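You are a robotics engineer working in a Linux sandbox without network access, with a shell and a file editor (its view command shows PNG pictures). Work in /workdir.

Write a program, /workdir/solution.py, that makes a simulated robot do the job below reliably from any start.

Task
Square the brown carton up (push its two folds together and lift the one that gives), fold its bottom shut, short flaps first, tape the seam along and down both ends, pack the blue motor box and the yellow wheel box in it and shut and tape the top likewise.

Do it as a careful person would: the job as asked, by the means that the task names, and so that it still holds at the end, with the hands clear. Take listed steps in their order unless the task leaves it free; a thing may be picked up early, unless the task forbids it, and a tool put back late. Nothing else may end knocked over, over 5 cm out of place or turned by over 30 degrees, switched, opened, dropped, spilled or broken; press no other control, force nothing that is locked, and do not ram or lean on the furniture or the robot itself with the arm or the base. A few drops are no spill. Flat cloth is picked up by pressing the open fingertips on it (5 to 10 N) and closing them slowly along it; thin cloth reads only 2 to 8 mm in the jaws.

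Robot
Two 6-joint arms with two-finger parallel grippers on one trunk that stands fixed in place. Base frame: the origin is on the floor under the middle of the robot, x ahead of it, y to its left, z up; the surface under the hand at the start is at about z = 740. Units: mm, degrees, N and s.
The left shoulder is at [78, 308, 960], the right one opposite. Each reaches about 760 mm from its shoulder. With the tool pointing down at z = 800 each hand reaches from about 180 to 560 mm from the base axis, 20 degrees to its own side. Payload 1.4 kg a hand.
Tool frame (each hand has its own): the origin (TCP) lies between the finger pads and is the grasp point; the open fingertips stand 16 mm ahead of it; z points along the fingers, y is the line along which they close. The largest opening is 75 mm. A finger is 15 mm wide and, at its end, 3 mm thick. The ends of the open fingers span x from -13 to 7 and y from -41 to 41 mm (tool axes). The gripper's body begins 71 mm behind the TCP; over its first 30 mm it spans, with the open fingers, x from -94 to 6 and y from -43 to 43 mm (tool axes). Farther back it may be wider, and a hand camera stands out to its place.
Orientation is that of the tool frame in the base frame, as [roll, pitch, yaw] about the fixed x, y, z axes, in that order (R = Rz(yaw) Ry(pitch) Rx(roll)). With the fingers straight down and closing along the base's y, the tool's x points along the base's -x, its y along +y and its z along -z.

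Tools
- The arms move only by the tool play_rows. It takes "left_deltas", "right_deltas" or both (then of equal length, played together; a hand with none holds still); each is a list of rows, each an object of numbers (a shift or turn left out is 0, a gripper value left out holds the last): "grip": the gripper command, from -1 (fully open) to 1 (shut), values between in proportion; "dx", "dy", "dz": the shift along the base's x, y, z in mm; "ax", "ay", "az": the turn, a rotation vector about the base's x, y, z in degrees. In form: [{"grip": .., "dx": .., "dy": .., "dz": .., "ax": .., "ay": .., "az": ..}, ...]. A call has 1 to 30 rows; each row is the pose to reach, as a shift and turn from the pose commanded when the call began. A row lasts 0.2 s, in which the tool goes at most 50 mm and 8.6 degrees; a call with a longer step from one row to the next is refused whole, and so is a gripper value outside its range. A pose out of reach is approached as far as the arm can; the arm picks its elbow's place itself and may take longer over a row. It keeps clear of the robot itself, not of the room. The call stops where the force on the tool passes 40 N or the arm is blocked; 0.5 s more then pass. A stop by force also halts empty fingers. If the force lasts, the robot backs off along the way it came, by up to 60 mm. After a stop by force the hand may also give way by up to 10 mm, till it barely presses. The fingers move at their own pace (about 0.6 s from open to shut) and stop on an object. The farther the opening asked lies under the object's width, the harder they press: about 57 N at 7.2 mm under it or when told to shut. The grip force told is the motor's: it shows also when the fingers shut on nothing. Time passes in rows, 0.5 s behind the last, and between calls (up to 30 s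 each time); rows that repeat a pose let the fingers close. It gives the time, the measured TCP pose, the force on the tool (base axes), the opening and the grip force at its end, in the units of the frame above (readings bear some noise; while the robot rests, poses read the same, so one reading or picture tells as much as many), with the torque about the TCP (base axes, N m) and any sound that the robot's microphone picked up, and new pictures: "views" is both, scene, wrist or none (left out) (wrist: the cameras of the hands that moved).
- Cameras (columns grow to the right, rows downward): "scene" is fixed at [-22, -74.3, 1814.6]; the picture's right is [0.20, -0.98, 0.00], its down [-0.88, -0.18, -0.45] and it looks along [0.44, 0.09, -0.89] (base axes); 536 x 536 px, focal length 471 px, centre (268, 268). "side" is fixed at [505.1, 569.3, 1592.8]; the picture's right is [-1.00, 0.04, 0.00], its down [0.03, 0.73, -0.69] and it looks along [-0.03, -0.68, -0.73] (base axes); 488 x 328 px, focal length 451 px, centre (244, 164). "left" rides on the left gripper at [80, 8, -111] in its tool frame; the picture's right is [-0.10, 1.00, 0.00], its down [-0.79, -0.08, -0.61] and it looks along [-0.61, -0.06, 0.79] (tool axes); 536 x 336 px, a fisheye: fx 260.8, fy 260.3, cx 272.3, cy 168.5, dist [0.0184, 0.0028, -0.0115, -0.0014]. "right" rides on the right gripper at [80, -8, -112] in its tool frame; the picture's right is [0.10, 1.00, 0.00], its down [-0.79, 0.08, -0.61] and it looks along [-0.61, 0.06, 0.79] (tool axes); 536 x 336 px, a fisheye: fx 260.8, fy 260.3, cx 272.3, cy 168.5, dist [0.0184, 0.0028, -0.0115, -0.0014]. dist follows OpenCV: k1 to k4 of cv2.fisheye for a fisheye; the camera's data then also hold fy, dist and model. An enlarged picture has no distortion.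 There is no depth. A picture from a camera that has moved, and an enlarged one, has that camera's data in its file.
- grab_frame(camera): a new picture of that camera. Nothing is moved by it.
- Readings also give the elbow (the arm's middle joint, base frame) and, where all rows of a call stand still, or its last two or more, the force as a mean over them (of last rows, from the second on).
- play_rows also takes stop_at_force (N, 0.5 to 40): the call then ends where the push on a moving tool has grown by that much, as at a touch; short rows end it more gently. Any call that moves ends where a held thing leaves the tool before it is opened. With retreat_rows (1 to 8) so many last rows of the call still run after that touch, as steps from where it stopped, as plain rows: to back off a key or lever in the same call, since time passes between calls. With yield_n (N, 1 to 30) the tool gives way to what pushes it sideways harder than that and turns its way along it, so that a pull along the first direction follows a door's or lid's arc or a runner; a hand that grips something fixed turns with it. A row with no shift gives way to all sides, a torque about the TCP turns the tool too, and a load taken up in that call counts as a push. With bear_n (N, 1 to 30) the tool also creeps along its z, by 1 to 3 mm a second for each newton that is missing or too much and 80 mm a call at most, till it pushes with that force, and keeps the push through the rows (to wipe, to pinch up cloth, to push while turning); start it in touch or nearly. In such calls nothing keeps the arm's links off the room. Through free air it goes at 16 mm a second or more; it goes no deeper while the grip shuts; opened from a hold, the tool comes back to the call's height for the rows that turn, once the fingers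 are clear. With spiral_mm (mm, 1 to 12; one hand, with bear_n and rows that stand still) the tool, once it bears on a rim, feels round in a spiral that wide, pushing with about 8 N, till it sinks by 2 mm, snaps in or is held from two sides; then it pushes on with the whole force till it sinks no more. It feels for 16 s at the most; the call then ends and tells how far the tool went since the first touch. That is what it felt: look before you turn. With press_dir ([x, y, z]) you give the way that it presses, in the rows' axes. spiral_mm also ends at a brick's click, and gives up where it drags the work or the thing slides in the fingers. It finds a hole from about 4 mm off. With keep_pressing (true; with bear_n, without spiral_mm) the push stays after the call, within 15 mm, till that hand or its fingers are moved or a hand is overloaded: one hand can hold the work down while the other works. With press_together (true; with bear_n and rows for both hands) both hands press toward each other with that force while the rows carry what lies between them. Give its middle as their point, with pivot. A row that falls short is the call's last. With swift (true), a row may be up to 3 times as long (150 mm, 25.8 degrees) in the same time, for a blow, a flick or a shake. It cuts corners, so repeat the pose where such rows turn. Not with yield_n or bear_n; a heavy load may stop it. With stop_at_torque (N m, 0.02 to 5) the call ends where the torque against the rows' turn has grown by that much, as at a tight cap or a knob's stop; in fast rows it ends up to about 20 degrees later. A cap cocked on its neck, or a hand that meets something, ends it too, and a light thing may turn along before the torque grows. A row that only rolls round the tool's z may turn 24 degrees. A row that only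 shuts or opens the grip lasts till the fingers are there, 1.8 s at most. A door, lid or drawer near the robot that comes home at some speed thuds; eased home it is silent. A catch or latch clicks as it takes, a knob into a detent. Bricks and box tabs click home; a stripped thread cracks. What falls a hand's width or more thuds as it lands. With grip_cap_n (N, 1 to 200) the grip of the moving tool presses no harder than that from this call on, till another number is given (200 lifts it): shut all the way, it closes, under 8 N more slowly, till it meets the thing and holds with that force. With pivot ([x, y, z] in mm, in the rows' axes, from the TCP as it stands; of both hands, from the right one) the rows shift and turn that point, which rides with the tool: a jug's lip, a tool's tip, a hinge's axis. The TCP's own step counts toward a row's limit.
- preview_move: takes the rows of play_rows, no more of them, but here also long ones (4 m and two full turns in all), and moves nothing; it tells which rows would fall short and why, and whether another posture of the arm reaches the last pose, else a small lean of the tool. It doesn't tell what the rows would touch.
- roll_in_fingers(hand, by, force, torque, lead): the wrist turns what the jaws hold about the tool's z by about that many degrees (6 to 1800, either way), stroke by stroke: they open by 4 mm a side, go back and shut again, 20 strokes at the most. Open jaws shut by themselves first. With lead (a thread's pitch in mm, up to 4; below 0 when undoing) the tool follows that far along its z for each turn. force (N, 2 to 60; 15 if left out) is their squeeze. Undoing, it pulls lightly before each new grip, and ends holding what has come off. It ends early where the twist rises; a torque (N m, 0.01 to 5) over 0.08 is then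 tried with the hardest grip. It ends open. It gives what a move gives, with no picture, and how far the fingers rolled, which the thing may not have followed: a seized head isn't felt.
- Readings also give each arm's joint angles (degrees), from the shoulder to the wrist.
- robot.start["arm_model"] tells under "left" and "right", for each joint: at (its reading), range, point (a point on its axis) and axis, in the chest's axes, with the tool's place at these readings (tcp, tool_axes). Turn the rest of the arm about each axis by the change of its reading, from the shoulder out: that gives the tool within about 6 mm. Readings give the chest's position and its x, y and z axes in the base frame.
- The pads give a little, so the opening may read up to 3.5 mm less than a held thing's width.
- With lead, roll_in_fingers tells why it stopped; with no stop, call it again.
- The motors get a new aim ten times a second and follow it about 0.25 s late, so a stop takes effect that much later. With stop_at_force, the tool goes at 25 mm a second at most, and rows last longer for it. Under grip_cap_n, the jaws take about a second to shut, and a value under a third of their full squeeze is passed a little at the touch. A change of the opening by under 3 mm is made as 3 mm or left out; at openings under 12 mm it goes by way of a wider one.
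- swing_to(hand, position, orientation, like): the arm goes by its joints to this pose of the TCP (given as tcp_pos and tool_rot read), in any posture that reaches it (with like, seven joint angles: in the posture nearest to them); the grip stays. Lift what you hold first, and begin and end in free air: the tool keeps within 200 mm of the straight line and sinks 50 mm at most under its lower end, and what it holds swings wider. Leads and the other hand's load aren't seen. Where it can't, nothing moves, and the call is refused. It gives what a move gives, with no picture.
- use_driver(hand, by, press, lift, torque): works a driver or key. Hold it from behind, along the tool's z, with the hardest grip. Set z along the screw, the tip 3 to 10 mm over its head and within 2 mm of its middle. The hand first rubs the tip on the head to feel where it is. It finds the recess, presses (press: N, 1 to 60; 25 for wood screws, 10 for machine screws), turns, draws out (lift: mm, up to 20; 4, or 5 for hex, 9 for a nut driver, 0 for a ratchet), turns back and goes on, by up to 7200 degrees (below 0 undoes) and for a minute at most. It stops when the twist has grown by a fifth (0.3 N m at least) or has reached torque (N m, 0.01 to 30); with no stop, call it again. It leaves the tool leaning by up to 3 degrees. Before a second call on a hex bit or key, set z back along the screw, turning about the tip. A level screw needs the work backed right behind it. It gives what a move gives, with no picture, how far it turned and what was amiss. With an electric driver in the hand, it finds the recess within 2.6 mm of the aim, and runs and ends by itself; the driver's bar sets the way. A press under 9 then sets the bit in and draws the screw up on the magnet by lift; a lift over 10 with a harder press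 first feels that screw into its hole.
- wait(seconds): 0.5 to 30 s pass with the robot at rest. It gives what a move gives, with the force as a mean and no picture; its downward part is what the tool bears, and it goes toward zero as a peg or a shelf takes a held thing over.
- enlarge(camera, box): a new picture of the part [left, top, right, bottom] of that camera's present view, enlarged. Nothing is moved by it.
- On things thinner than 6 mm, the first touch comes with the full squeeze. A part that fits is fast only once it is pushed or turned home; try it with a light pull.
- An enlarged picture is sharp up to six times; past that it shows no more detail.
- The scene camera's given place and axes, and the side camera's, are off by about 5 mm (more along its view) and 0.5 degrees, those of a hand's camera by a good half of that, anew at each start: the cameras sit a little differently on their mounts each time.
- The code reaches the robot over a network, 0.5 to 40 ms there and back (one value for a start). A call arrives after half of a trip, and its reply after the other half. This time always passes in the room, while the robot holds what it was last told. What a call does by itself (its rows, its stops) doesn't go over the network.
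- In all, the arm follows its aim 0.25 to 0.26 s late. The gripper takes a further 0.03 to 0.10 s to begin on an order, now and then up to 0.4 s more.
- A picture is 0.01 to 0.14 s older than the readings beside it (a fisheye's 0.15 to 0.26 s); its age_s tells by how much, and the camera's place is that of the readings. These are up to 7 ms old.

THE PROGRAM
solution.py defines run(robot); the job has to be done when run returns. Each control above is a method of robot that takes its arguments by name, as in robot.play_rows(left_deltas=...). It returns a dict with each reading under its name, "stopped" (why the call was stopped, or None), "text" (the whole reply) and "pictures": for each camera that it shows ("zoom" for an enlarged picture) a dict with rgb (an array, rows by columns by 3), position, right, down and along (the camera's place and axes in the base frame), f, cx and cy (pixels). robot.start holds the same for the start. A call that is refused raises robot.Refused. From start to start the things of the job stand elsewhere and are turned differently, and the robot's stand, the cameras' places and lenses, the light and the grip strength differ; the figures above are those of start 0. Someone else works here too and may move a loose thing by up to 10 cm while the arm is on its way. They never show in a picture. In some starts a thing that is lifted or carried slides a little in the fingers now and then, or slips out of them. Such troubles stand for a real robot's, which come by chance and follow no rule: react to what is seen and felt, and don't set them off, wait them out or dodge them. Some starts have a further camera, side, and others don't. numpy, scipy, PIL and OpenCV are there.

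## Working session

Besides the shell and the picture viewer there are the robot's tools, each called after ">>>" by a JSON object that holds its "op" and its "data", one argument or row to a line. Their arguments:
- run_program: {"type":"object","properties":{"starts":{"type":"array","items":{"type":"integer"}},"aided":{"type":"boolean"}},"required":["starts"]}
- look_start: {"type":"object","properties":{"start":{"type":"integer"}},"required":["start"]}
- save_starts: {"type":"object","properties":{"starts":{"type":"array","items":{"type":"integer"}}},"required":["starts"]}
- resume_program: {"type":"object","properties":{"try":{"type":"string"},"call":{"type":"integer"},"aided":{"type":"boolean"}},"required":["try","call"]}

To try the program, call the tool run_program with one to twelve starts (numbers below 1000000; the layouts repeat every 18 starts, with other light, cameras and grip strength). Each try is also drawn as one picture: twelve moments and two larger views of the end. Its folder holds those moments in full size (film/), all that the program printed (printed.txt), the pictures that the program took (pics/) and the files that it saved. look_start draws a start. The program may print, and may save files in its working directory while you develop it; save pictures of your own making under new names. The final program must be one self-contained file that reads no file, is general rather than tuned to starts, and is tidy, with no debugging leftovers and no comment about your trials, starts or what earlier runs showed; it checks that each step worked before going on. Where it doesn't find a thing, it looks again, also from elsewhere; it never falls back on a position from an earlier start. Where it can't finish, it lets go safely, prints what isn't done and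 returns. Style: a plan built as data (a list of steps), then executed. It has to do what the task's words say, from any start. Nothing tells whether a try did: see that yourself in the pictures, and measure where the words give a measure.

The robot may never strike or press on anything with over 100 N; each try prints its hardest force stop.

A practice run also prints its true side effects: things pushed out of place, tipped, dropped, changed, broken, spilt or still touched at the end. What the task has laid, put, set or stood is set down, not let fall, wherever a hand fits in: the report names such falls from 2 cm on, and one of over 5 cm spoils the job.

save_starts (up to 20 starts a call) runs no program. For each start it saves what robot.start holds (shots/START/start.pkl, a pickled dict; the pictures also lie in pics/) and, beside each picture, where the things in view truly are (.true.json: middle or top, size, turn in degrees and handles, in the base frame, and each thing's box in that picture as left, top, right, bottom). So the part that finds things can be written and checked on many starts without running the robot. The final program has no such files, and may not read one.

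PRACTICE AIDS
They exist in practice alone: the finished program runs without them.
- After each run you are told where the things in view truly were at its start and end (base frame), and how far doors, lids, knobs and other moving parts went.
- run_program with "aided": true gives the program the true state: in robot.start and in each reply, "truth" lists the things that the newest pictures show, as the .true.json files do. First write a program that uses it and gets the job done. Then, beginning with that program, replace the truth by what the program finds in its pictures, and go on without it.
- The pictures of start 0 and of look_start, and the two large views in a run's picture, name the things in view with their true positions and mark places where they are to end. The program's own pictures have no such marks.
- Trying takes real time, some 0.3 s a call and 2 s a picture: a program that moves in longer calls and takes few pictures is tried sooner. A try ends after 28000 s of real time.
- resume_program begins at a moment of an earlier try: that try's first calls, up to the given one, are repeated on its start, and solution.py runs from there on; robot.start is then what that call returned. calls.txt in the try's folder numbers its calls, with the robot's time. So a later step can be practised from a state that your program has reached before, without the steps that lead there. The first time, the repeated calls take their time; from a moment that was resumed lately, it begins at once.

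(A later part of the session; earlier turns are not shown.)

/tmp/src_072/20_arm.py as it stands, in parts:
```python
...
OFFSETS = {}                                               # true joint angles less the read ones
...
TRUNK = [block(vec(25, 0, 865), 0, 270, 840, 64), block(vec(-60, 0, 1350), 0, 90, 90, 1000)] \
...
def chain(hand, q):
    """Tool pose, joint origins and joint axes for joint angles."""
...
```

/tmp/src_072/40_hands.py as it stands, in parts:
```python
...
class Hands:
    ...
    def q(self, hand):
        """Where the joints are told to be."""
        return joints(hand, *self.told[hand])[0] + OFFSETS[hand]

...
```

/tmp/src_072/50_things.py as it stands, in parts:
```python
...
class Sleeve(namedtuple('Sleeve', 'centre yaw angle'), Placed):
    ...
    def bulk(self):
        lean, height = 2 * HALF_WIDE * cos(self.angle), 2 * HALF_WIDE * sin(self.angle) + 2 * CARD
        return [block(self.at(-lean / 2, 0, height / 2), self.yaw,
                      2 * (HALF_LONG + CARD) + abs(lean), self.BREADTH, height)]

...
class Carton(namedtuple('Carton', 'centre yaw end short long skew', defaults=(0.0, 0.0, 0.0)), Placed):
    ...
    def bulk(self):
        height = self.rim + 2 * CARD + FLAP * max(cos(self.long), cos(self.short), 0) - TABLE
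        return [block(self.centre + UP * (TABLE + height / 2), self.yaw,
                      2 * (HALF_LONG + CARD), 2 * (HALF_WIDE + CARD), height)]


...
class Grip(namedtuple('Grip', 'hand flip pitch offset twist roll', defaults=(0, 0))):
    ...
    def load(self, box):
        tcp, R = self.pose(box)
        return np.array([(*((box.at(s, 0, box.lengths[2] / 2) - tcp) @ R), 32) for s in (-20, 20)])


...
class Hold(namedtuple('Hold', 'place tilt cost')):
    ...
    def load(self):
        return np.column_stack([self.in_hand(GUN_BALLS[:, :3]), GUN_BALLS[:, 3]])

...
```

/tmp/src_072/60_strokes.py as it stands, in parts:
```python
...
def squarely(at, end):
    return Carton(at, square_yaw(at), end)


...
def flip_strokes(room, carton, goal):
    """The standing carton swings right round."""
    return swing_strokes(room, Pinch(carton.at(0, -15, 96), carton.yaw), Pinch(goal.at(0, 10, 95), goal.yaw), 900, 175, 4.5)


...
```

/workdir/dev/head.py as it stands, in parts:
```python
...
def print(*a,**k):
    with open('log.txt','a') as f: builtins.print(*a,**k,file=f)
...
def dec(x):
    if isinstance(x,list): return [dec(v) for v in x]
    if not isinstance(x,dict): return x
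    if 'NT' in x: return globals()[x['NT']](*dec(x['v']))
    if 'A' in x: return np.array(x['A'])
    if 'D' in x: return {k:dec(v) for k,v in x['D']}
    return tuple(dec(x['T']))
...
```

```bash
cd /workdir; cat src/50_things.py; cat dev/lg.sh; cat dev/mk2.sh; ls dev
```

```text
# ------------------------------------------------------------------------------------------- things

HALF_LONG, HALF_WIDE, CARD, FLAP = 120.0, 85.0, 4.0, 86.0     # inside, to the hinges
WALL = 94.0                                                    # between a short wall's two hinges
RIM = {'bottom': TABLE + FLAP + CARD - 1 + WALL, 'top': TABLE + CARD + 1 + WALL}


# A hold on the carton's two end walls: the middle between the hands, the carton's yaw, the tools' spin.
Pinch = namedtuple('Pinch', 'at yaw spin', defaults=(0,))


class Placed:
    """A thing with a centre on the floor plan and a yaw, which is the way of its long axis."""

    @property
    def along(self):
        return heading(self.yaw)

    @property
    def across(self):
        return heading(self.yaw - 90)

    def at(self, along=0.0, across=0.0, height=0.0):
        return self.centre + along * self.along + across * self.across + (TABLE + height) * UP

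    def parts(self):
        """The thing's shape as it is seen, as lists of points with convex outlines."""
        return [corners(solid) for solid in self.bulk()]


class Sleeve(namedtuple('Sleeve', 'centre yaw angle'), Placed):
    """The carton lying on a long wall, whose middle is the centre. Its long axis points to the left;
    the short walls stand at an angle, 2 when it is flat and 90 when it is square."""
    BREADTH = 2 * FLAP + WALL + 2 * CARD
    paint = 'card'
    faces, push_height, end, skew, gaping = (0, 180), 40, None, 0, False

    @property
    def pinch(self):
        return Pinch((self.corner(1, 0) + self.corner(-1, 1)) / 2, self.yaw)

    def shapes(self):
        return [self._replace(angle=angle) for angle in (2, 15, 30, 45, 60, 76, 92, 104)] if self.angle > 5 else [self]

    @staticmethod
    def thickness(along):
        """How high the flat carton is at a place on its long axis."""
        return np.interp(along, (-290, -50, 120), (14, 14, 8))

    def corner(self, end, raised):
        """A crease: end is 1 for the left one and -1 for the right one."""
        return self.at(end * HALF_LONG, 0, CARD) + raised * 2 * HALF_WIDE * mix(-self.along, UP, self.angle)

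    def parts(self):
        if self.angle < 5:
            return [corners(block(self.at(-HALF_WIDE, 0, CARD), self.yaw, 2 * (HALF_LONG + HALF_WIDE), self.BREADTH, 8))]
        return [np.array([self.corner(end, raised) + end * CARD * self.along + (2 * raised - 1) * CARD * UP
                          + side * self.BREADTH / 2 * self.across
                          for end in (1, -1) for raised in (0, 1) for side in (1, -1)])]

    def bulk(self):
        lean, height = 2 * HALF_WIDE * cos(self.angle), 2 * HALF_WIDE * sin(self.angle) + 2 * CARD
        return [block(self.at(-lean / 2, 0, height / 2), self.yaw,
                      2 * (HALF_LONG + CARD) + abs(lean), self.BREADTH, height)]

    solids = bulk


class Carton(namedtuple('Carton', 'centre yaw end short long skew', defaults=(0.0, 0.0, 0.0)), Placed):
    """The squared carton, standing with its bottom or top end up. Its long axis points to the left;
    short and long are the angles of the upper flaps, and skew is how far the short walls are off square."""
    paint = 'card'
    faces = (0, 90, 180, 270)

    @property
    def rim(self):
        return RIM[self.end]

    @property
    def push_height(self):
        return self.rim - TABLE - 25

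    @property
    def gaping(self):
        """Whether the short flaps stand upright."""
        return self.short < 20

    @property
    def pinch(self):
        return Pinch(self.centre + UP * (self.rim - (10 if self.end == 'top' else 35)), self.yaw)

    def shapes(self):
        """The shapes that it may have by now: nothing keeps it square before its bottom is folded."""
        limp = self.end == 'bottom' and self.short < 50
        return [self._replace(skew=skew) for skew in range(-42, 19, 6)] if limp else [self]

    @property
    def sideways(self):
        return heading(self.yaw + self.skew - 90)

    @property
    def lid(self):
        return self.centre + UP * (self.rim + 2 * CARD)

    def hinge(self, kind, side):
        """Middle of an upper flap's hinge, and the level direction in which the flap folds."""
        if kind == 'short':
            return self.centre + side * HALF_LONG * self.along + self.rim * UP, -side * heading(self.yaw + self.skew)
        return self.centre + side * HALF_WIDE * self.sideways + (self.rim + CARD) * UP, -side * self.across

    def flap(self, kind, side, angle):
        hinge, inward = self.hinge(kind, side)
        R = axes(mix(UP, inward, angle), mix(UP, inward, angle + 90))
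        breadth = 2 * (HALF_WIDE if kind == 'short' else HALF_LONG) - 6
        return Solid(hinge + R @ vec(-CARD / 2, 0, FLAP / 2), R, vec(CARD, breadth, FLAP) / 2)

    def flaps(self):
        return {(kind, side): self.flap(kind, side, getattr(self, kind)) for kind in ('short', 'long') for side in (1, -1)}

    def solids(self):
        walls = []
        for kind, side in self.flaps():
            hinge, inward = self.hinge(kind, side)
            drop = hinge[2] - TABLE
            walls.append(Solid(hinge - inward * CARD / 2 - UP * drop / 2, axes(UP, inward),
                               vec(CARD / 2, (HALF_WIDE if kind == 'short' else HALF_LONG) + CARD, drop / 2)))
        return walls + list(self.flaps().values())

    def body(self):
        return np.array([self.at(end * (HALF_LONG + CARD), 0, height) + side * (HALF_WIDE + CARD) * self.sideways
                         for end in (1, -1) for side in (1, -1) for height in (0, self.rim + CARD - TABLE)])

    def parts(self):
        return [self.body(), *map(corners, self.flaps().values())]

    def shaft(self):
        """The open carton as a well with thick sides."""
        height = self.rim + CARD + FLAP - TABLE
        return [block(hinge * FLAT - inward * 50 + UP * (TABLE + height / 2), bearing(inward), 100, 400, height)
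                for kind in ('short', 'long') for hinge, inward in (self.hinge(kind, side) for side in (1, -1))]

    def bulk(self):
        height = self.rim + 2 * CARD + FLAP * max(cos(self.long), cos(self.short), 0) - TABLE
        return [block(self.centre + UP * (TABLE + height / 2), self.yaw,
                      2 * (HALF_LONG + CARD), 2 * (HALF_WIDE + CARD), height)]


class Box(namedtuple('Box', 'centre yaw lengths paint'), Placed):
    def bulk(self):
        return [block(self.at(0, 0, self.lengths[2] / 2), self.yaw, *self.lengths)]


BOXES = {'blue motor box': Box(0 * UP, 0, (85.0, 52.0, 48.0), 'blue'),
         'yellow wheel box': Box(0 * UP, 0, (75.0, 50.0, 40.0), 'yellow')}


class Grip(namedtuple('Grip', 'hand flip pitch offset twist roll', defaults=(0, 0))):
    """A hold across a box's width: the tool is pitched about the jaws' line, shifted along the box,
    and, where nothing else reaches, twisted or rolled a little."""

    @property
    def cost(self):
        return 0.004 * self.pitch ** 2 + 0.02 * self.offset ** 2 + 0.15 * self.twist ** 2 + 0.25 * self.roll ** 2

    def pose(self, box):
        R = turn(UP * (box.yaw + self.flip + self.twist)) @ turn(vec(self.roll, 0, 0)) @ axes(-UP, vec(1, 0, 0))
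        depth = np.interp(abs(self.pitch), (45, 63), (10, 4))
        return box.at(self.offset * cos(self.flip), 0, box.lengths[2] - depth), R @ turn(vec(0, self.pitch, 0))

    def load(self, box):
        tcp, R = self.pose(box)
        return np.array([(*((box.at(s, 0, box.lengths[2] / 2) - tcp) @ R), 32) for s in (-20, 20)])


# The tape gun in its own frame: x from the handle to the head, z along the roll's axle.
GUN_HEIGHT = TABLE + 29
BOSS = TABLE + 53                                              # height of the finger tips on the roll's boss
HUB, ROLLER, GUN_MASS = vec(36, 8.5, 0), vec(141.5, -50.5, 0), vec(25, 0, 0)
GUN_WEIGHT, GUN_WIDTH, BOSS_WIDTH = 4.0, 22.0, 27.0
GUN_PARTS = [corners(block(vec(-88, -17, -5), 0, 130, 19, 38)),
             HUB + 38 * heading(np.arange(0, 360, 20)) + 24 * UP]
GUN_BALLS = vec((-138, -17, -3, 19), (-105, -17, -3, 19), (-72, -17, -3, 19), (36, 8.5, 0, 56), (90, -25, 0, 34),
                (141.5, -50.5, -18, 12), (141.5, -50.5, 18, 12))


class Hold(namedtuple('Hold', 'place tilt cost')):
    """A hold on the gun's handle. Farther back and more tilted it is less firm, but keeps the hand higher."""

    @property
    def grip(self):
        return vec(self.place, -17, -3)

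    @property
    def tool(self):
        return axes(mix(-UP, vec(1, 0, 0), self.tilt), vec(1, 0, 0))

    def in_hand(self, points):
        return (points - self.grip) @ self.tool

    @property
    def load(self):
        return np.column_stack([self.in_hand(GUN_BALLS[:, :3]), GUN_BALLS[:, 3]])

    @property
    def weight(self):
        return self.in_hand(GUN_MASS), GUN_WEIGHT


HOLDS = Hold(-38, 15, 0), Hold(-60, 22, 20), Hold(-80, 29, 40)


class Gun(namedtuple('Gun', 'centre yaw')):
    """The tape gun, lying on its side. It is known by its red parts, the handle and the roll's hub."""
    paint = 'red'

    def place(self, point):
        return self.centre + UP * GUN_HEIGHT + point @ turn(-UP * self.yaw)

    def parts(self):
        return [self.place(part) for part in GUN_PARTS]

    def bulk(self):
        return [block(self.place(vec(*middle)), self.yaw, *lengths) for middle, lengths in (
            ((36, 8.5, -2), (104, 104, 54)), ((-88, -17, -5), (130, 24, 44)), ((115, -35, 0), (80, 56, 56)))]


class Board(namedtuple('Board', 'centre yaw'), Placed):
    """The leaflet on its stand, given by the middle of its foot."""
    LEAN = 30

    @property
    def normal(self):
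        return mix(UP, self.across, self.LEAN - 90)

    def spot(self, right, up):
        return self.at(0, 0, 4) - right[..., None] * self.along + up[..., None] * mix(UP, self.across, self.LEAN)

    def meets(self, eye, rays):
        hits = eye - self.at() + rays * dot(self.at() - eye, self.normal) / np.minimum(dot(rays, self.normal), -0.01)[..., None]
        return (np.abs(dot(hits, self.along)) < 210) & (np.abs(hits[..., 2] - 135) < 135)

    def bulk(self):
        R = axes(mix(UP, self.across, self.LEAN), self.across)
        return [Solid(self.at() + R @ vec(30, 0, 152), R, vec(32, 214, 158)),
                block(self.at(0, 140, 80), self.yaw, 428, 110, 160)]


class Bench(namedtuple('Bench', 'centre yaw board'), Placed):
    """The table, whose long axis points to the left, and what stands round it."""
    LENGTH, DEPTH = 1200.0, 600.0
    # From the table's middle, to the left and back: back wall, left wall, its shelf and brackets, cabinet.
    AROUND = (((-1500, 305, 0), (1500, 500, 2000)), ((630, -1500, 0), (900, 500, 2000)),
              ((515, -320, 1215), (700, 300, 2000)), ((580, -310, 1030), (700, 300, 1215)),
              ((-1200, -600, 0), (-790, 300, 2000)))

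    def inset(self, points):
        """How far points lie behind the table's front edge."""
        return dot(points - self.centre, self.across) + self.DEPTH / 2

    def margin(self, points):
        """How far points lie from the nearest edge of the table."""
        return np.minimum(self.DEPTH / 2 - np.abs(dot(points - self.centre, self.across)),
                          self.LENGTH / 2 - np.abs(dot(points - self.centre, self.along)))

    def bulk(self):
        return self.board.bulk() + [block(self.at(*(vec(*low) + high) / 2) - TABLE * UP, self.yaw, *(vec(*high) - low))
                                    for low, high in self.AROUND]


#!/bin/bash
# lg.sh RUN FROM TO : log between step FROM and step TO, without tracebacks
cd /workdir
awk -v a=$2 -v b=$3 '/^\[[0-9]+\] [0-9]+ /{s=$2} s>=a&&s<=b' runs/$1*/log.txt | grep -v "^ *line\|^    [a-z_]\|^ *$\|^TROUBLE\|^[a-z ,(]*self\|^ *File" | sed 's/  */ /g; s/\. / /g; s/\.\]/]/g; s/\[ /[/g; s/ seen / s/; s/ share / h/; s/ B [-0-9\/]* T/ T/' | cut -c1-${4:-150}
#!/bin/bash
# mk2.sh EXP [RUN CALL]: solution.py = src/*.py + dev/head.py + dev/EXP.py
cd /workdir
python3 - <<Q > /tmp/cams.py
import pickle,json,glob,os
state=None; call=int('0$3'); cams={}
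if '$2':
    d=glob.glob('runs/$2*')[0]; i=int(d.split('start')[1])
    state=[e for e in json.load(open(d+'/state.json')) if e[0]==call][-1][1]
    for c in ('scene','side'):
        for f in sorted(glob.glob(d+f'/pics/*{c}.json'))[:1]+glob.glob(f'shots/{i}/pics/*{c}.json')[:1]:
            cams.setdefault(c,json.load(open(f)))
print('CAMS={')
for c,p in cams.items():
    print(repr(c),':dict(',','.join(f"{k}=np.array({p[k]})" for k in ('position','right','down','along')),f",f={p['f']},cx={p['cx']},cy={p['cy']},hw={(int(2*p['cy']),int(2*p['cx']))}),")
print('}')
print('BASE=',call); print('STATE=',state)
Q
cat src/*.py /tmp/cams.py dev/head.py > solution.py
if [ -f dev/$1.py ]; then cat dev/$1.py >> solution.py; else echo "def run(robot): Dev(robot).steps($1)" >> solution.py; fi
allm.py
c1.py
cal1.py
cal2.py
cal3.py
calobs.pkl
cam.py
dry.py
dry2.py
dryall.sh
dv.py
dv2.py
e1.py
e10.py
e11.py
e12.py
e13.py
e14.py
e15.py
e16.py
e17.py
e18.py
e19.py
e2.py
e20.py
e21.py
e22.py
e3.py
e4.py
e5.py
e6.py
e7.py
e8.py
e9.py
ed.py
f1.py
f2.py
f3.py
f4.py
final.sh
g1.py
g2.py
g5.py
gun.py
h1.py
head.py
kin.py
lay.py
lay2.py
layouts.json
lg.sh
maps.py
maps2.py
mk.sh
mk2.sh
ov.sh
places.py
sheet.py
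show.py
sight.pkl
t2.py
t_kin.py
truths.json
xb.py
```

```bash
cd /workdir; for r in 62 69 39 60; do echo "== $r"; bash dev/lg.sh 072_start$r 10 10 220 | head -14; done; cat dev/head.py
```

```text
== 62
[370] 10 turn the carton over t=768
 couple_strokes
 [388] carton [472 -46] 140 ['bottom', 90, 90, 0] s0.98 h0.92 ERR [7 2] -1.7 w 91/91 T 0/-/0/0 t90
 [398] carton [493 -51] 81 ['bottom', 90, 90, 0] s0.99 h0.92 ERR [5 -0] -0.2 w 91/91 T 0/0/0/- t90
 [409] pinched |l p[501 89 842] e[5 7 -2] F[-4 6 2] w0 |r p[458 -186 840] e[-1 -6 -5] F[2 -7 -2] w0 
 [411] hanging |l p[481 77 897] e[3 5 -4] F[4 8 -3] w0 |r p[442 -199 899] e[-0 -3 -3] F[-2 -7 -2] w0 
 x5 [506 -74] 80 w 91/91 T 0/0/0/0 t172
 [420] carton [462 -62] 82 ['top', 0, 0, 0] s0.99 h0.91 ERR [-39 7] -0.4 w 91/91 T 0/0/0/- t180 <<<
VISIONFAIL 420 inspect
== 69
[370] 10 turn the carton over t=778
 couple_strokes
 [387] carton [467 -50] 140 ['bottom', 90, 90, 0] s0.98 h0.92 ERR [5 2] -2.6 w 91/91 T 1/-/0/1 t90
 [397] carton [485 -51] 82 ['bottom', 90, 90, 0] s0.98 h0.92 ERR [1 4] 0.7 w 91/91 T 1/0/0/- t90
 [408] pinched |l p[490 89 842] e[4 7 -3] F[4 8 2] w0 |r p[451 -185 840] e[-2 -5 -5] F[-4 -4 0] w0 
 [410] hanging |l p[484 69 904] e[4 5 2] F[0 6 -1] w0 |r p[440 -206 898] e[-0 -2 -4] F[-2 -6 -2] w0 
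 x3 [498 -84] 77 w 91/91 T 0/0/0/1 t128
 [419] carton [494 -76] 76 ['top', 0, 0, 0] s0.98 h0.92 ERR [2 3] -0.9 w 91/91 T 0/0/0/- t90
== 39
[382] 10 turn the carton over t=787
 couple_strokes
 [401] carton [395 -169] 76 ['bottom', 90, 90, 0] s0.98 h0.91 ERR [1 -4] 0.4 w 87/87 T 1/1/0/1 t90
 [407] still [387 -171] 75 ['bottom', 90, 90, 0] s0.97 h0.94 ERR [-7 -7] -1.2 <<<
 [417] carton [396 -170] 76 ['bottom', 90, 90, 0] s0.98 h0.91 ERR [1 -6] 0.7 w 87/87 T 1/1/0/1 t90
 [420] pinched |l p[415 -31 842] e[3 6 -3] F[4 6 -0] w0 |r p[350 -298 841] e[2 -4 -3] F[-2 -7 -0] w0 
 [423] hanging |l p[387 92 900] e[0 2 -2] F[1 5 -1] w0 |r p[360 -184 900] e[1 -3 -5] F[-0 -5 -1] w0 
 x4 [364 -40] 81 w 87/87 T 1/1/0/1 t94
 [433] carton [367 -43] 82 ['top', 0, 0, 0] s0.99 h0.95 ERR [1 -0] 1.5 w 87/87 T 0/1/0/1 t90
== 60
[345] 10 turn the carton over t=704
 couple_strokes
 [364] carton [493 -137] 76 ['bottom', 90, 90, 0] s0.98 h0.93 ERR [-1 1] -0.8 w 90/90 T 0/0/-/- t90
 [375] pinched |l p[509 -0 841] e[5 5 -3] F[2 5 -0] w0 |r p[444 -267 840] e[-0 -5 -4] F[-0 -6 -2] w0 
 [377] hanging |l p[543 -31 900] e[4 4 -1] F[-4 6 0] w0 |r p[464 -294 901] e[-0 -3 -1] F[-3 -2 1] w0 
 x3 [490 -170] 72 w 90/90 T 0/0/0/1 t112
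 [386] carton [482 -151] 73 ['top', 0, 0, 0] s0.98 h0.93 ERR [0 4] -1.0 w 90/90 T 0/0/0/1 t90


# ===== dev =====
import json,traceback,time as _t,builtins
from PIL import Image
np.set_printoptions(precision=0,suppress=True,linewidth=170)
def print(*a,**k):
    with open('log.txt','a') as f: builtins.print(*a,**k,file=f)
def shout(*a): print(*a); builtins.print(*a)
def enc(x):
    if isinstance(x,tuple) and hasattr(x,'_fields'): return {'NT':type(x).__name__,'v':[enc(v) for v in x]}
    if isinstance(x,np.ndarray): return {'A':x.tolist()}
    if isinstance(x,dict): return {'D':[[k,enc(v)] for k,v in x.items()]}
    if isinstance(x,tuple): return {'T':[enc(v) for v in x]}
    if isinstance(x,list): return [enc(v) for v in x]
    if isinstance(x,np.generic): return x.item()
    if x is None or isinstance(x,(int,float,str,bool)): return x
    return None
def dec(x):
    if isinstance(x,list): return [dec(v) for v in x]
    if not isinstance(x,dict): return x
    if 'NT' in x: return globals()[x['NT']](*dec(x['v']))
    if 'A' in x: return np.array(x['A'])
    if 'D' in x: return {k:dec(v) for k,v in x['D']}
    return tuple(dec(x['T']))
def jl(name,x):
    with open(name,'a') as f: f.write(json.dumps(x)+'\n')
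class Count:
    def __init__(s,r): s.r=r; s.n=BASE; s.start=r.start; s.Refused=getattr(r,'Refused',Exception); s.T={}; s.all={}; s.tr(r.start)
    def tr(s,r):
        if r.get('pictures') and r.get('truth') is not None:
            T={t['name']:t for t in r['truth']}; s.T.update(T); s.all.update(T); jl('truth.jsonl',[s.n,list(r['pictures']),r['truth']])
    def __getattr__(s,k):
        f=getattr(s.r,k)
        def g(**kw):
            if k=='play_rows': s.T={}
            s.n+=1; r=f(**kw); s.tr(r); return r
        return g
def true_carton(T,prior):
    P=lambda n:vec(*T['brown carton'+n]['centre'])
    ang=[T[k]['now'] for k in('brown carton left wall','brown carton right wall') if k in T] or [180-T[k]['now'] for k in ('brown carton back wall',) if k in T]
    if not ang: return None
    ang=ang[0]; ins=T.get('brown carton inside')
    y=(T.get('brown carton') or ins or {'yaw':prior.yaw})['yaw']; yaw=prior.yaw+wrap(y-prior.yaw,180); a=heading(yaw)
    if isinstance(prior,Sleeve):
        for n,off in (('',0),(' left wall',-120+85*cos(ang)),(' back wall',170*cos(ang)),(' right wall',120+85*cos(ang))):
            if 'brown carton'+n in T: return Sleeve(P(n)*FLAT+a*off,yaw,ang)
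    pairs=[(P(u)+P(v))/2 for u,v in(('',' back wall'),(' left wall',' right wall')) if 'brown carton'+u in T and 'brown carton'+v in T]
    if not pairs and not ins: return None
    c=pairs[0]*FLAT if pairs else vec(*ins['top'][:2],0)
    f=lambda ns:np.mean([T[k]['now'] for k in (f'brown carton {n} {prior.end} flap' for n in ns) if k in T] or [-1])
    return Carton(c,yaw,prior.end,f(('left','right')),f(('front','back')))
def true_thing(T,th):
    if isinstance(th,(Sleeve,Carton)): return true_carton(T,th)
    t=T.get({'red':'red tape gun','blue':'blue motor box','yellow':'yellow wheel box'}[th.paint])
    return t and th._replace(centre=vec(*t['centre'][:2],0),yaw=th.yaw+wrap(t['yaw']-th.yaw,360 if th.paint=='red' else 180))
def angles(T):
    g=lambda *ns:'/'.join('%d'%T[k]['now'] if k in T else '-' for k in('brown carton '+n for n in ns))
    return f"w {g('left wall','right wall')} B {g('left bottom flap','right bottom flap','front bottom flap','back bottom flap')} T {g('left top flap','right top flap','front top flap','back top flap')} t{T.get('brown carton',{}).get('tilt','')}"
HELP=True
class Eyes(Eyes):
    def shoot(s,name):
        r=super().shoot(name); jl('shots.jsonl',[s.hands.robot.n,name,enc(r[2])]); return r
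class Dev(Job):
    def __init__(s,robot):
        s.r=Count(robot); super().__init__(s.r); s.k=0; s.S=[]; s.loud=True; s.pairs=[]; s.gauge=(0.,0*UP)
        if STATE:
            d=dec(STATE); s.hands.told=d.pop('told'); OFFSETS.update(d.pop('OFFSETS')); s.eyes.__dict__.update(d.pop('eyes_')); s.__dict__.update(d)
    def keep(s,step):
        d={k:v for k,v in s.__dict__.items() if k not in('r','hands','eyes','k','S','loud','pictures','troubles')}; d['told']=s.hands.told; d['step']=step
        d['eyes_']=dict(askew=s.eyes.askew,seats=s.eyes.seats); d['OFFSETS']=OFFSETS
        s.S.append((s.r.n,enc(d))); json.dump(s.S,open('state.json','w'))
    def log(s,*a):
        if a[0]!='margins' or s.loud or min(m for m,c in a[1].values())<3: print('  ',*a)
    def said(s,tag,m,quiet=False):
        th=m.thing; tr=true_thing(s.r.all if tag.startswith('seek') else s.r.T,th)
        o=f'  [{s.r.n}] {tag} {th.centre[:2]} {th.yaw:.0f} {[v if isinstance(v,str) else round(v) for v in th[2:]] if th.paint=="card" else ""} seen {m.seen:.2f} share {m.share:.2f}'
        if tr:
            if tag.startswith('seek') and m.good and len(s.pairs)<4:
                s.pairs.append((tr.centre,th.centre))
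                if len(s.pairs)==4:
                    A,B=np.array(s.pairs).transpose(1,0,2); a,b=A-A.mean(0),B-B.mean(0); w=float(atan2(np.cross(a,b)[:,2].sum(),(a*b).sum()))
                    s.gauge=(w,B.mean(0)-turn(UP*w)@A.mean(0)); print('   gauge %.1f'%w,(B-A).mean(0),'res',(B-A@turn(-UP*w)-s.gauge[1])[:,:2].tolist().__repr__()[:0],np.round(B-A@turn(-UP*w)-s.gauge[1])[:,:2].ravel())
            tr=tr._replace(centre=turn(UP*s.gauge[0])@tr.centre+s.gauge[1],yaw=tr.yaw+s.gauge[0])
            e=th.centre-tr.centre; o+=f' ERR {e[:2]} {th.yaw-tr.yaw:.1f}'+(' '+angles(s.r.T) if th.paint=='card' and not quiet else '')
            if size(e)>8 or abs(th.yaw-tr.yaw)>4: o+=' <<<'
        jl('said.jsonl',[s.r.n,tag,enc(m),enc(tr)])
        if not quiet or '<<<' in o or not m.good: print(o)
    def helped(s,what,call,prior,tol=15):
        got=call(); tr=true_thing(s.r.T,got)
        if tr is not None:
            tr=tr._replace(centre=turn(UP*s.gauge[0])@tr.centre+s.gauge[1],yaw=tr.yaw+s.gauge[0])
            if size(got.centre-tr.centre)>tol or abs(got.yaw-tr.yaw)>(7 if got.paint=='card' else 16): print('VISIONFAIL',s.r.n,what)
        return got
    def inspect(s,*o):
        s.carton=s.helped('inspect',lambda:Job.inspect(s,*o),s.carton); return s.carton
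    def spot(s,name,thing,hand): return s.helped('spot '+name,lambda:Job.spot(s,name,thing,hand),thing)
    def st(s,tag,hs=SIDE):
        o=f'  [{s.r.n}] {tag}'
        for h in hs:
            o+=f" |{h[0]} p{s.hands.place(h,0*UP)} e{s.hands.lag(h)} F{np.array(s.hands.read[h+'_contact_force'])} w{s.hands.width(h):.0f}"
        print(o,{w:s.hands.heard.count(w) for w in('thud','rip','snap','crack','click') if w in s.hands.heard} or '')
    def peek(s,sz=500,force=False):
        if not (s.loud or force) or s.carton is None: return
        at=s.carton.centre+UP*840; c=CAMS.get('scene') or s.r.start['pictures'].get('scene')
        d=at-c['position']; z=d@c['along']; px=np.array([c['cx']+c['f']*(d@c['right'])/z,c['cy']+c['f']*(d@c['down'])/z])
        H,W=c.get('hw') or c['rgb'].shape[:2]; hs=min(sz/2*c['f']/z,H/2-1); px=np.clip(px,[hs,hs],[W-hs,H-hs])
        p=s.r.enlarge(camera='scene',box=[int(px[0]-hs),int(px[1]-hs),int(px[0]+hs),int(px[1]+hs)])['pictures']['zoom']
        s.k+=1; Image.fromarray(p['rgb']).save(f'x{s.k:02d}.png')
        c=true_carton(s.r.T,s.carton)
        print(f'     x{s.k}',*(() if c is None else (c.centre[:2],round(c.yaw),angles(s.r.T))))
    def troubled(s,e):
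        print(''.join(traceback.format_tb(e.__traceback__)[-4:]).replace('File "solution.py", ','').replace('~','').replace('^','')[-600:]); print('TROUBLE in',s.now,':',str(e)[:150]); s.st('now'); s.peek(force=True)
    def steps(s,last,loud=()):
        for k in range(getattr(s,'step',0),last):
            title,f,*a=PLAN[k]; s.keep(k); s.now=k; s.loud=k in loud; print(f'[{s.r.n}] {k} {title} t={s.hands.read.get("t",0):.0f}')
            try:
                if not s.perform(title,lambda s,*a:getattr(s,f.__name__)(*a),*a): shout('GAVE UP in',k); return
            except Exception as e:
                print(traceback.format_exc()[-900:]); shout('CRASH in',k,title,':',repr(e)); s.st('now'); s.peek(force=True); return
        s.keep(last); shout(f'[{s.r.n}] end t={s.hands.read.get("t",0):.0f}')
```

```bash
cd /workdir; cat src/30_plan.py
```

```text
# ---------------------------------------------------------------------------------- motion planning

# One station of a stroke: where the working point of the hand is, the tool's usual orientation there,
# the force with which it pushes, the jaws' opening, the shape that the work has by then, the share
# of the stroke's freedom to lean that applies there, and how far the leaning tool is spun about its z.
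Station = namedtuple('Station', 'at R push width solids loose spin', defaults=(0 * UP, 0.0, (), 1.0, 0.0))
Stroke = namedtuple('Stroke', 'q at point widths margin cost')


def over(value, limit):
    return np.maximum(value - limit, 0) ** 2


def shortfall(margin, wanted):
    return over(wanted, margin) + 12 * over(0, margin)


def aim(hand, stations, room, point=TIP, lean=(0, 0, 0), drift=1.0, loath=0.002, load=(), weight=None, rounds=10):
    """Joint commands for a stroke. The tool may depart from its usual orientation by up to lean about
    its own axes, so as to keep within the joints' ranges and clear of the room; drift is how much
    that departure may change along the stroke. Weight is (tool point, N) of what the hand carries."""
    at, usual, push = (np.array([station[k] for station in stations], float) for k in range(3))
    along = np.linspace(-1, 1, len(stations))[:, None] * drift
    lean = vec(*lean) * vec(*(station.loose for station in stations))[:, None]
    spin = vec(*(station.spin for station in stations))[:, None]

    def rate(choice):
        away = choice[:, None, :3] + choice[:, None, 3:] * along
        tilt = away[..., :2] / np.maximum(size(away[..., :2]), 1)[..., None]
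        away = np.concatenate([tilt, np.clip(away[..., 2:], -1, 1)], -1) * lean
        R = usual @ turn(away * FLAT) @ turn((away + spin) * UP)
        q, stretch = joints(hand, at - R @ point, R)
        links = chain(hand, q)
        told = q + give(links, at, push)
        if weight:
            told = told + give(links, links.tcp + links.R @ weight[0], UP * weight[1])
        free = np.min([slack(hand, q), slack(hand, told), 0.6 * stretch, huddle(links)], 0)
        far, near = [], []
        for k, station in enumerate(stations):
            centres, radii = hull(Chain(*(part[:, k] for part in links)), station.width, load)
            above = centres[..., 2] - radii - TABLE + 24 * (radii < 11)
            far.append(np.minimum(distance(centres, room) - radii, above + 8).min(-1))
            near.append((distance(centres, station.solids) - radii).min(-1))
        far, near = np.stack(far, 1), np.stack(near, 1)
        cost = (shortfall(free, 12) + 0.5 * shortfall(0.6 * stretch, 12) + shortfall(far / 2, 12)
                + shortfall(near, 12) + loath * dot(away * vec(1, 1, 0.4), away)).mean(1) \
            + 0.002 * (np.diff(q, axis=1) ** 2).sum((1, 2))
        return told, np.minimum(free, np.minimum(far, near + 3)).min(1), cost

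    choice = np.zeros(6)
    if lean.any():
        choice = search(lambda c: rate(c)[2], choice, vec(0.6, 0.6, 0.5, 0.2, 0.2, 0.15), rounds)
    told, margin, cost = rate(choice[None])
    return Stroke(told[0], at, point, [station.width for station in stations], margin[0], cost[0])


def apart(strokes):
    """The least clearance between the arms while they play their strokes in step."""
    left, right = strokes['left'], strokes['right']
    balls = [hull(chain('left', q), width) for q, width in zip(left.q, left.widths)]
    return min((distance(centres, arm_solids('right', q, width)) - radii).min()
               for (centres, radii), q, width in zip(balls, right.q, right.widths))


def route(hand, start, goal, room, width, load=()):
    """A curve in joint space through free air, and its least clearance away from its ends."""
    t = np.linspace(0, 1, 31)[:, None]
    wanted = np.minimum(45, 8 + 300 * np.minimum(t, 1 - t))[:, 0]

    def rate(bulge):
        q = start + (goal - start) * t + 3 * t * (1 - t) * ((1 - t) * bulge[:, None, :6] + t * bulge[:, None, 6:])
        centres, radii = hull(chain(hand, q), width, load)
        clear = (np.minimum(distance(centres, room), centres[..., 2] - TABLE) - radii).min(-1)
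        travel = size(np.diff(centres[:, :, 0], axis=1)).sum(1)
        cost = (shortfall(clear, wanted) + 10 * shortfall(slack(hand, q), 6)).mean(1) \
            + 0.01 * travel + 0.001 * dot(bulge, bulge)
        return q, clear, cost

    bulge = np.zeros(12)
    if (rate(bulge[None])[1][0] < 0.8 * wanted).any():
        raised = [np.tile(vec(0, -25, 5, 0, 0, 0) * k, 2) for k in range(3)]
        bulge = search(lambda b: rate(b)[2], raised, 20, rounds=9, crowd=70, shrink=0.78)
    q, clear, _ = rate(bulge[None])
    return q[0], clear[0, 3:-3].min()


def framing(links, points):
    """How many degrees points lie, on the mean, outside the band of a hand's picture that its fingers leave free."""
    x, y, z = np.moveaxis((points - links.tcp[:, None]) @ links.R - EYE, -1, 0)
    return np.sqrt(over(np.abs(atan2(y, np.hypot(x, z))), 48) + over(np.abs(atan2(-x, z) - 16), 14)).mean(-1)


def clearance(hand, q, room):
    centres, radii = hull(chain(hand, q), WIDEST)
    return (np.minimum(distance(centres, room), centres[..., 2] - TABLE) - radii).min(-1)


def viewpoint(hand, usual, room, points, facing=UP, stay=0.02):
    """A posture near the usual one from which a hand's camera sees some points of a surface."""
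    def cost(q):
        links = chain(hand, q)
        way = links.tcp + links.R @ EYE - points.mean(0)
        return 3 * framing(links, points) + shortfall(clearance(hand, q, room) / 3, 18) + shortfall(slack(hand, q), 10) \
            + 300 * over(0.5, dot(unit(way), facing)) + 0.002 * over(260, size(way)) \
            + stay * size(links.tcp - chain(hand, usual).tcp) + 0.06 * size(q - usual)

    return search(cost, usual, vec(25, 20, 20, 30, 30, 60), rounds=14, crowd=150, shrink=0.8)


def varied_views(hand, start, room, board, count):
    """Postures, as unlike each other as can be, from which a hand's camera sees the leaflet."""
    q = np.random.default_rng(count).uniform(vec(-40, -40, 40, -70, 20, -100), vec(90, 70, 160, 78, 160, 100), (80000, 6))
    links = chain(hand, q)
    way = links.tcp + links.R @ EYE - board.spot(*vec(0, 150))
    q = q[(size(way) > 260) & (size(way) < 650) & (dot(unit(way), board.normal) > 0.45) & (links.tcp[:, 2] < 1120)
          & (links.R[:, 2, 2] < 0) & (dot(links.R @ vec(-0.28, 0, 0.96), -unit(way)) > 0.7)]
    q = q[np.argsort(framing(chain(hand, q), board.spot(vec(-150, 150, -150, 150), vec(70, 70, 230, 230))))[:1500]]
    q = q[clearance(hand, q, room) > 45][:300]
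    chosen, gaps = [], np.full(len(q), np.inf)
    for _ in range(min(count, len(q))):
        chosen.append(q[gaps.argmax()])
        gaps = np.minimum(gaps, size((q - chosen[-1]) * vec(1.5, 1.5, 1, 1, 1, 0.6)))
    tour = [start]
    while chosen:
        tour.append(chosen.pop(np.argmin(size(chosen - tour[-1]))))
    return tour[1:]
```

```bash
cd /workdir; cat dev/dv2.py | head -80; cat > /tmp/s1.py <<'E'
import sys; sys.path.insert(0,'/workdir/dev')
from dv2 import *
for name in ['072_start39','072_start41','072_start53','072_start55','072_start60','072_start67','072_start62','072_start69','072_start40','072_start47']:
    S=json.load(open(f'/workdir/runs/{name}/state.json'))
    st=[dec(e[1]) for e in S if dec(e[1])['step']==10]
    if not st: continue
    d=st[0]; OFFSETS.update(d['OFFSETS'])
    room=TRUNK+d['bench'].bulk()+d['gun'].bulk()+[s for b in d['boxes'].values() for s in b.bulk()]
    c=squarely(d['work'],'bottom')._replace(short=90,long=90)
    ss=flip_strokes(room,c,d['upright'])
    print(name,d['work'][:2].round(),d['upright'].centre[:2].round(),{h:(round(s.margin),s.q[[3,4,5,6,7],5].round().tolist(),[round(float(np.degrees(np.arccos(abs(chain(h,s.q[k]).R[:,2]@c.along))))) for k in (2,3,5,6)]) for h,s in ss.items()})
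E
python3 /tmp/s1.py
```

```text
import sys,pickle,json,glob,os,time
for _f in sorted(glob.glob('/workdir/src/*.py')): exec(compile(open(_f).read(),_f,'exec'))
from PIL import Image
_s=open('/workdir/dev/dv.py').read(); exec(_s[_s.index('from PIL'):])
exec(open('/workdir/dev/cam.py').read().replace('project(','proj('))
TRUTHS=json.load(open('/workdir/dev/truths.json'))
def truth(i): return TRUTHS[str(i%18)]
def layout(i):
    T=truth(i); ins=T['brown carton inside']; yaw=ins['yaw']%180
    for n,off in (('brown carton',0),('brown carton left wall',-35),('brown carton back wall',170),('brown carton right wall',205)):
        if n in T: c=vec(*T[n]['centre'][:2],0)+heading(yaw)*off; break
    B={7:(740,-3,-87.5),9:(729,0,-90),17:(705,20,-90)}.get(i%18) or (*T['leaflet']['centre'][:2],T['leaflet']['yaw'])
    inward=heading(B[2]+90); board=Board(vec(B[0],B[1],0)-96*inward,B[2]+180); bench=Bench(board.at(0,-100)*FLAT,board.yaw,board)
    g=T['red tape gun']; gun=Gun(vec(*g['centre'][:2],0),g['yaw'])
    boxes={k:BOXES[k]._replace(centre=vec(*T[k]['centre'][:2],0),yaw=T[k]['yaw']) for k in BOXES}
    return bench,Sleeve(c,yaw,2),gun,boxes

np.set_printoptions(precision=1,suppress=True,linewidth=170)
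def screens_of(r):
    S=[corners(TRUNK[0]._replace(half=TRUNK[0].half+12))]+[corners(s) for s in TRUNK[2:]]
    for h in SIDE:
        R=Rotation.from_euler('xyz',r[h+'_tool_rot'],degrees=True).as_matrix()
        S+=arm_parts(h,joints(h,np.array(r[h+'_tcp_pos']),R)[0],r[h+'_width'])
    return S
def shot(i,cam='scene'):
    s=start(i); return Picture(s['pictures'][cam],screens_of(s))
def outl(im,cam,parts,col=(0,255,0)):
    for p in parts: cv2.polylines(im,[cv2.convexHull((np.clip(project(cam,p),-5000,5000)*16).astype(np.int32))],True,col,1,cv2.LINE_AA,4)
    return im
def runpics(d):
    """[(call, path, camera, truth dict, readings)] for pictures of a dev run"""
    L=[json.loads(l) for l in open(d+'/truth.jsonl')]; L=[l for l in L if l[0]>L[0][0] or len(l[1])==1]
    F=[f for f in sorted(glob.glob(d+'/pics/*.png')) if not os.path.basename(f).startswith('000')]
    out=[]
    for l,f in zip(L,F):
        assert l[1][0] in f,(l[:2],f)
        out.append((l[0],f,l[1][0],{t['name']:t for t in l[2]},{h+k:v for h in SIDE for k,v in zip(('_tcp_pos','_tool_rot','_width'),l[3][h])}))
    return out
def wristpic(f,i,width=75):
    cam=loadpic(f); h='left' if 'left' in f else 'right'; s=start(i); c0=s['pictures'][h]
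    M=lambda c:np.column_stack([c['right'],c['down'],c['along']])
    R0=Rotation.from_euler('xyz',s[h+'_tool_rot'],degrees=True).as_matrix()
    R=M(cam)@M(c0).T@R0; tcp=cam['position']-R@(R0.T@(c0['position']-np.array(s[h+'_tcp_pos'])))
    return Picture(cam,arm_parts(h,joints(h,tcp,R)[0],width)),tcp,R
from scipy.optimize import least_squares
def camM(c): return np.column_stack([c['right'],c['down'],c['along']])
def movecam(c,x):
    M=turn(x[3:6])@camM(c); return {**c,'position':c['position']+x[:3],'right':M[:,0],'down':M[:,1],'along':M[:,2]}
def truecam(c,things):
    obs=[]
    for t in things:
        if 'box' not in t or 'size' not in t or 'centre' not in t or t.get('tilt') or 'carton' in t['name']: continue
        P=corners(block(vec(*t['centre']),t['yaw'],*t['size']))
        d=unit(P-c['position'])@c['along']
        if d.min()>0.25: obs.append((P,vec(*t['box']),t['name']))
    def res(x):
        cc=movecam(c,x); r=[]
        for P,b,n in obs:
            px=project(cc,P)+0.5; r+=list(np.r_[px.min(0),px.max(0)]-b)
        return np.r_[r,x[:3]/20,x[3:]/5]
    if len(obs)<2: return None
    s=least_squares(res,np.zeros(6),loss='soft_l1'); cov=np.linalg.inv(s.jac.T@s.jac)*0.25
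    return s.x,np.sqrt(np.diag(cov)),s.fun[:-6],[o[2] for o in obs]
OFFSETS.update({h:np.zeros(6) for h in SIDE})
def _dec(x):
    if isinstance(x,list): return [_dec(v) for v in x]
    if not isinstance(x,dict): return x
    if 'NT' in x: return globals()[x['NT']](*_dec(x['v']))
    if 'A' in x: return np.array(x['A'])
    if 'D' in x: return {k:_dec(v) for k,v in x['D']}
    return tuple(_dec(x['T']))
class Run:
    """offline access to a dev run: .pic(call), .state, .said"""
    def __init__(s,d,cal=True):
        s.d=d=glob.glob(f'/workdir/runs/{d}*')[0] if not d.startswith('/') else d
        s.shots={n:(name,_dec(a)) for n,name,a in map(json.loads,open(d+'/shots.jsonl'))}
        s.states=[(n,_dec(e)) for n,e in json.load(open(d+'/state.json'))] if os.path.exists(d+'/state.json') else []
        s.said=[(n,t,_dec(m),_dec(tr)) for n,t,m,tr in map(json.loads,open(d+'/said.jsonl'))] if os.path.exists(d+'/said.jsonl') else []
        s.eyes=Eyes(None); s.cal=s.states[-1][1] if cal and s.states else None; s.use()
        F=[f for f in sorted(glob.glob(d+'/pics/*.png'),key=lambda f:int(os.path.basename(f).split('_')[0])) if not os.path.basename(f).startswith('000') and 'zoom' not in f]Traceback (most recent call last):
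  File "/tmp/s1.py", line 5, in <module>
    st=[dec(e[1]) for e in S if dec(e[1])['step']==10]
                                ^^^
NameError: name 'dec' is not defined. Did you mean: 'vec'?
```

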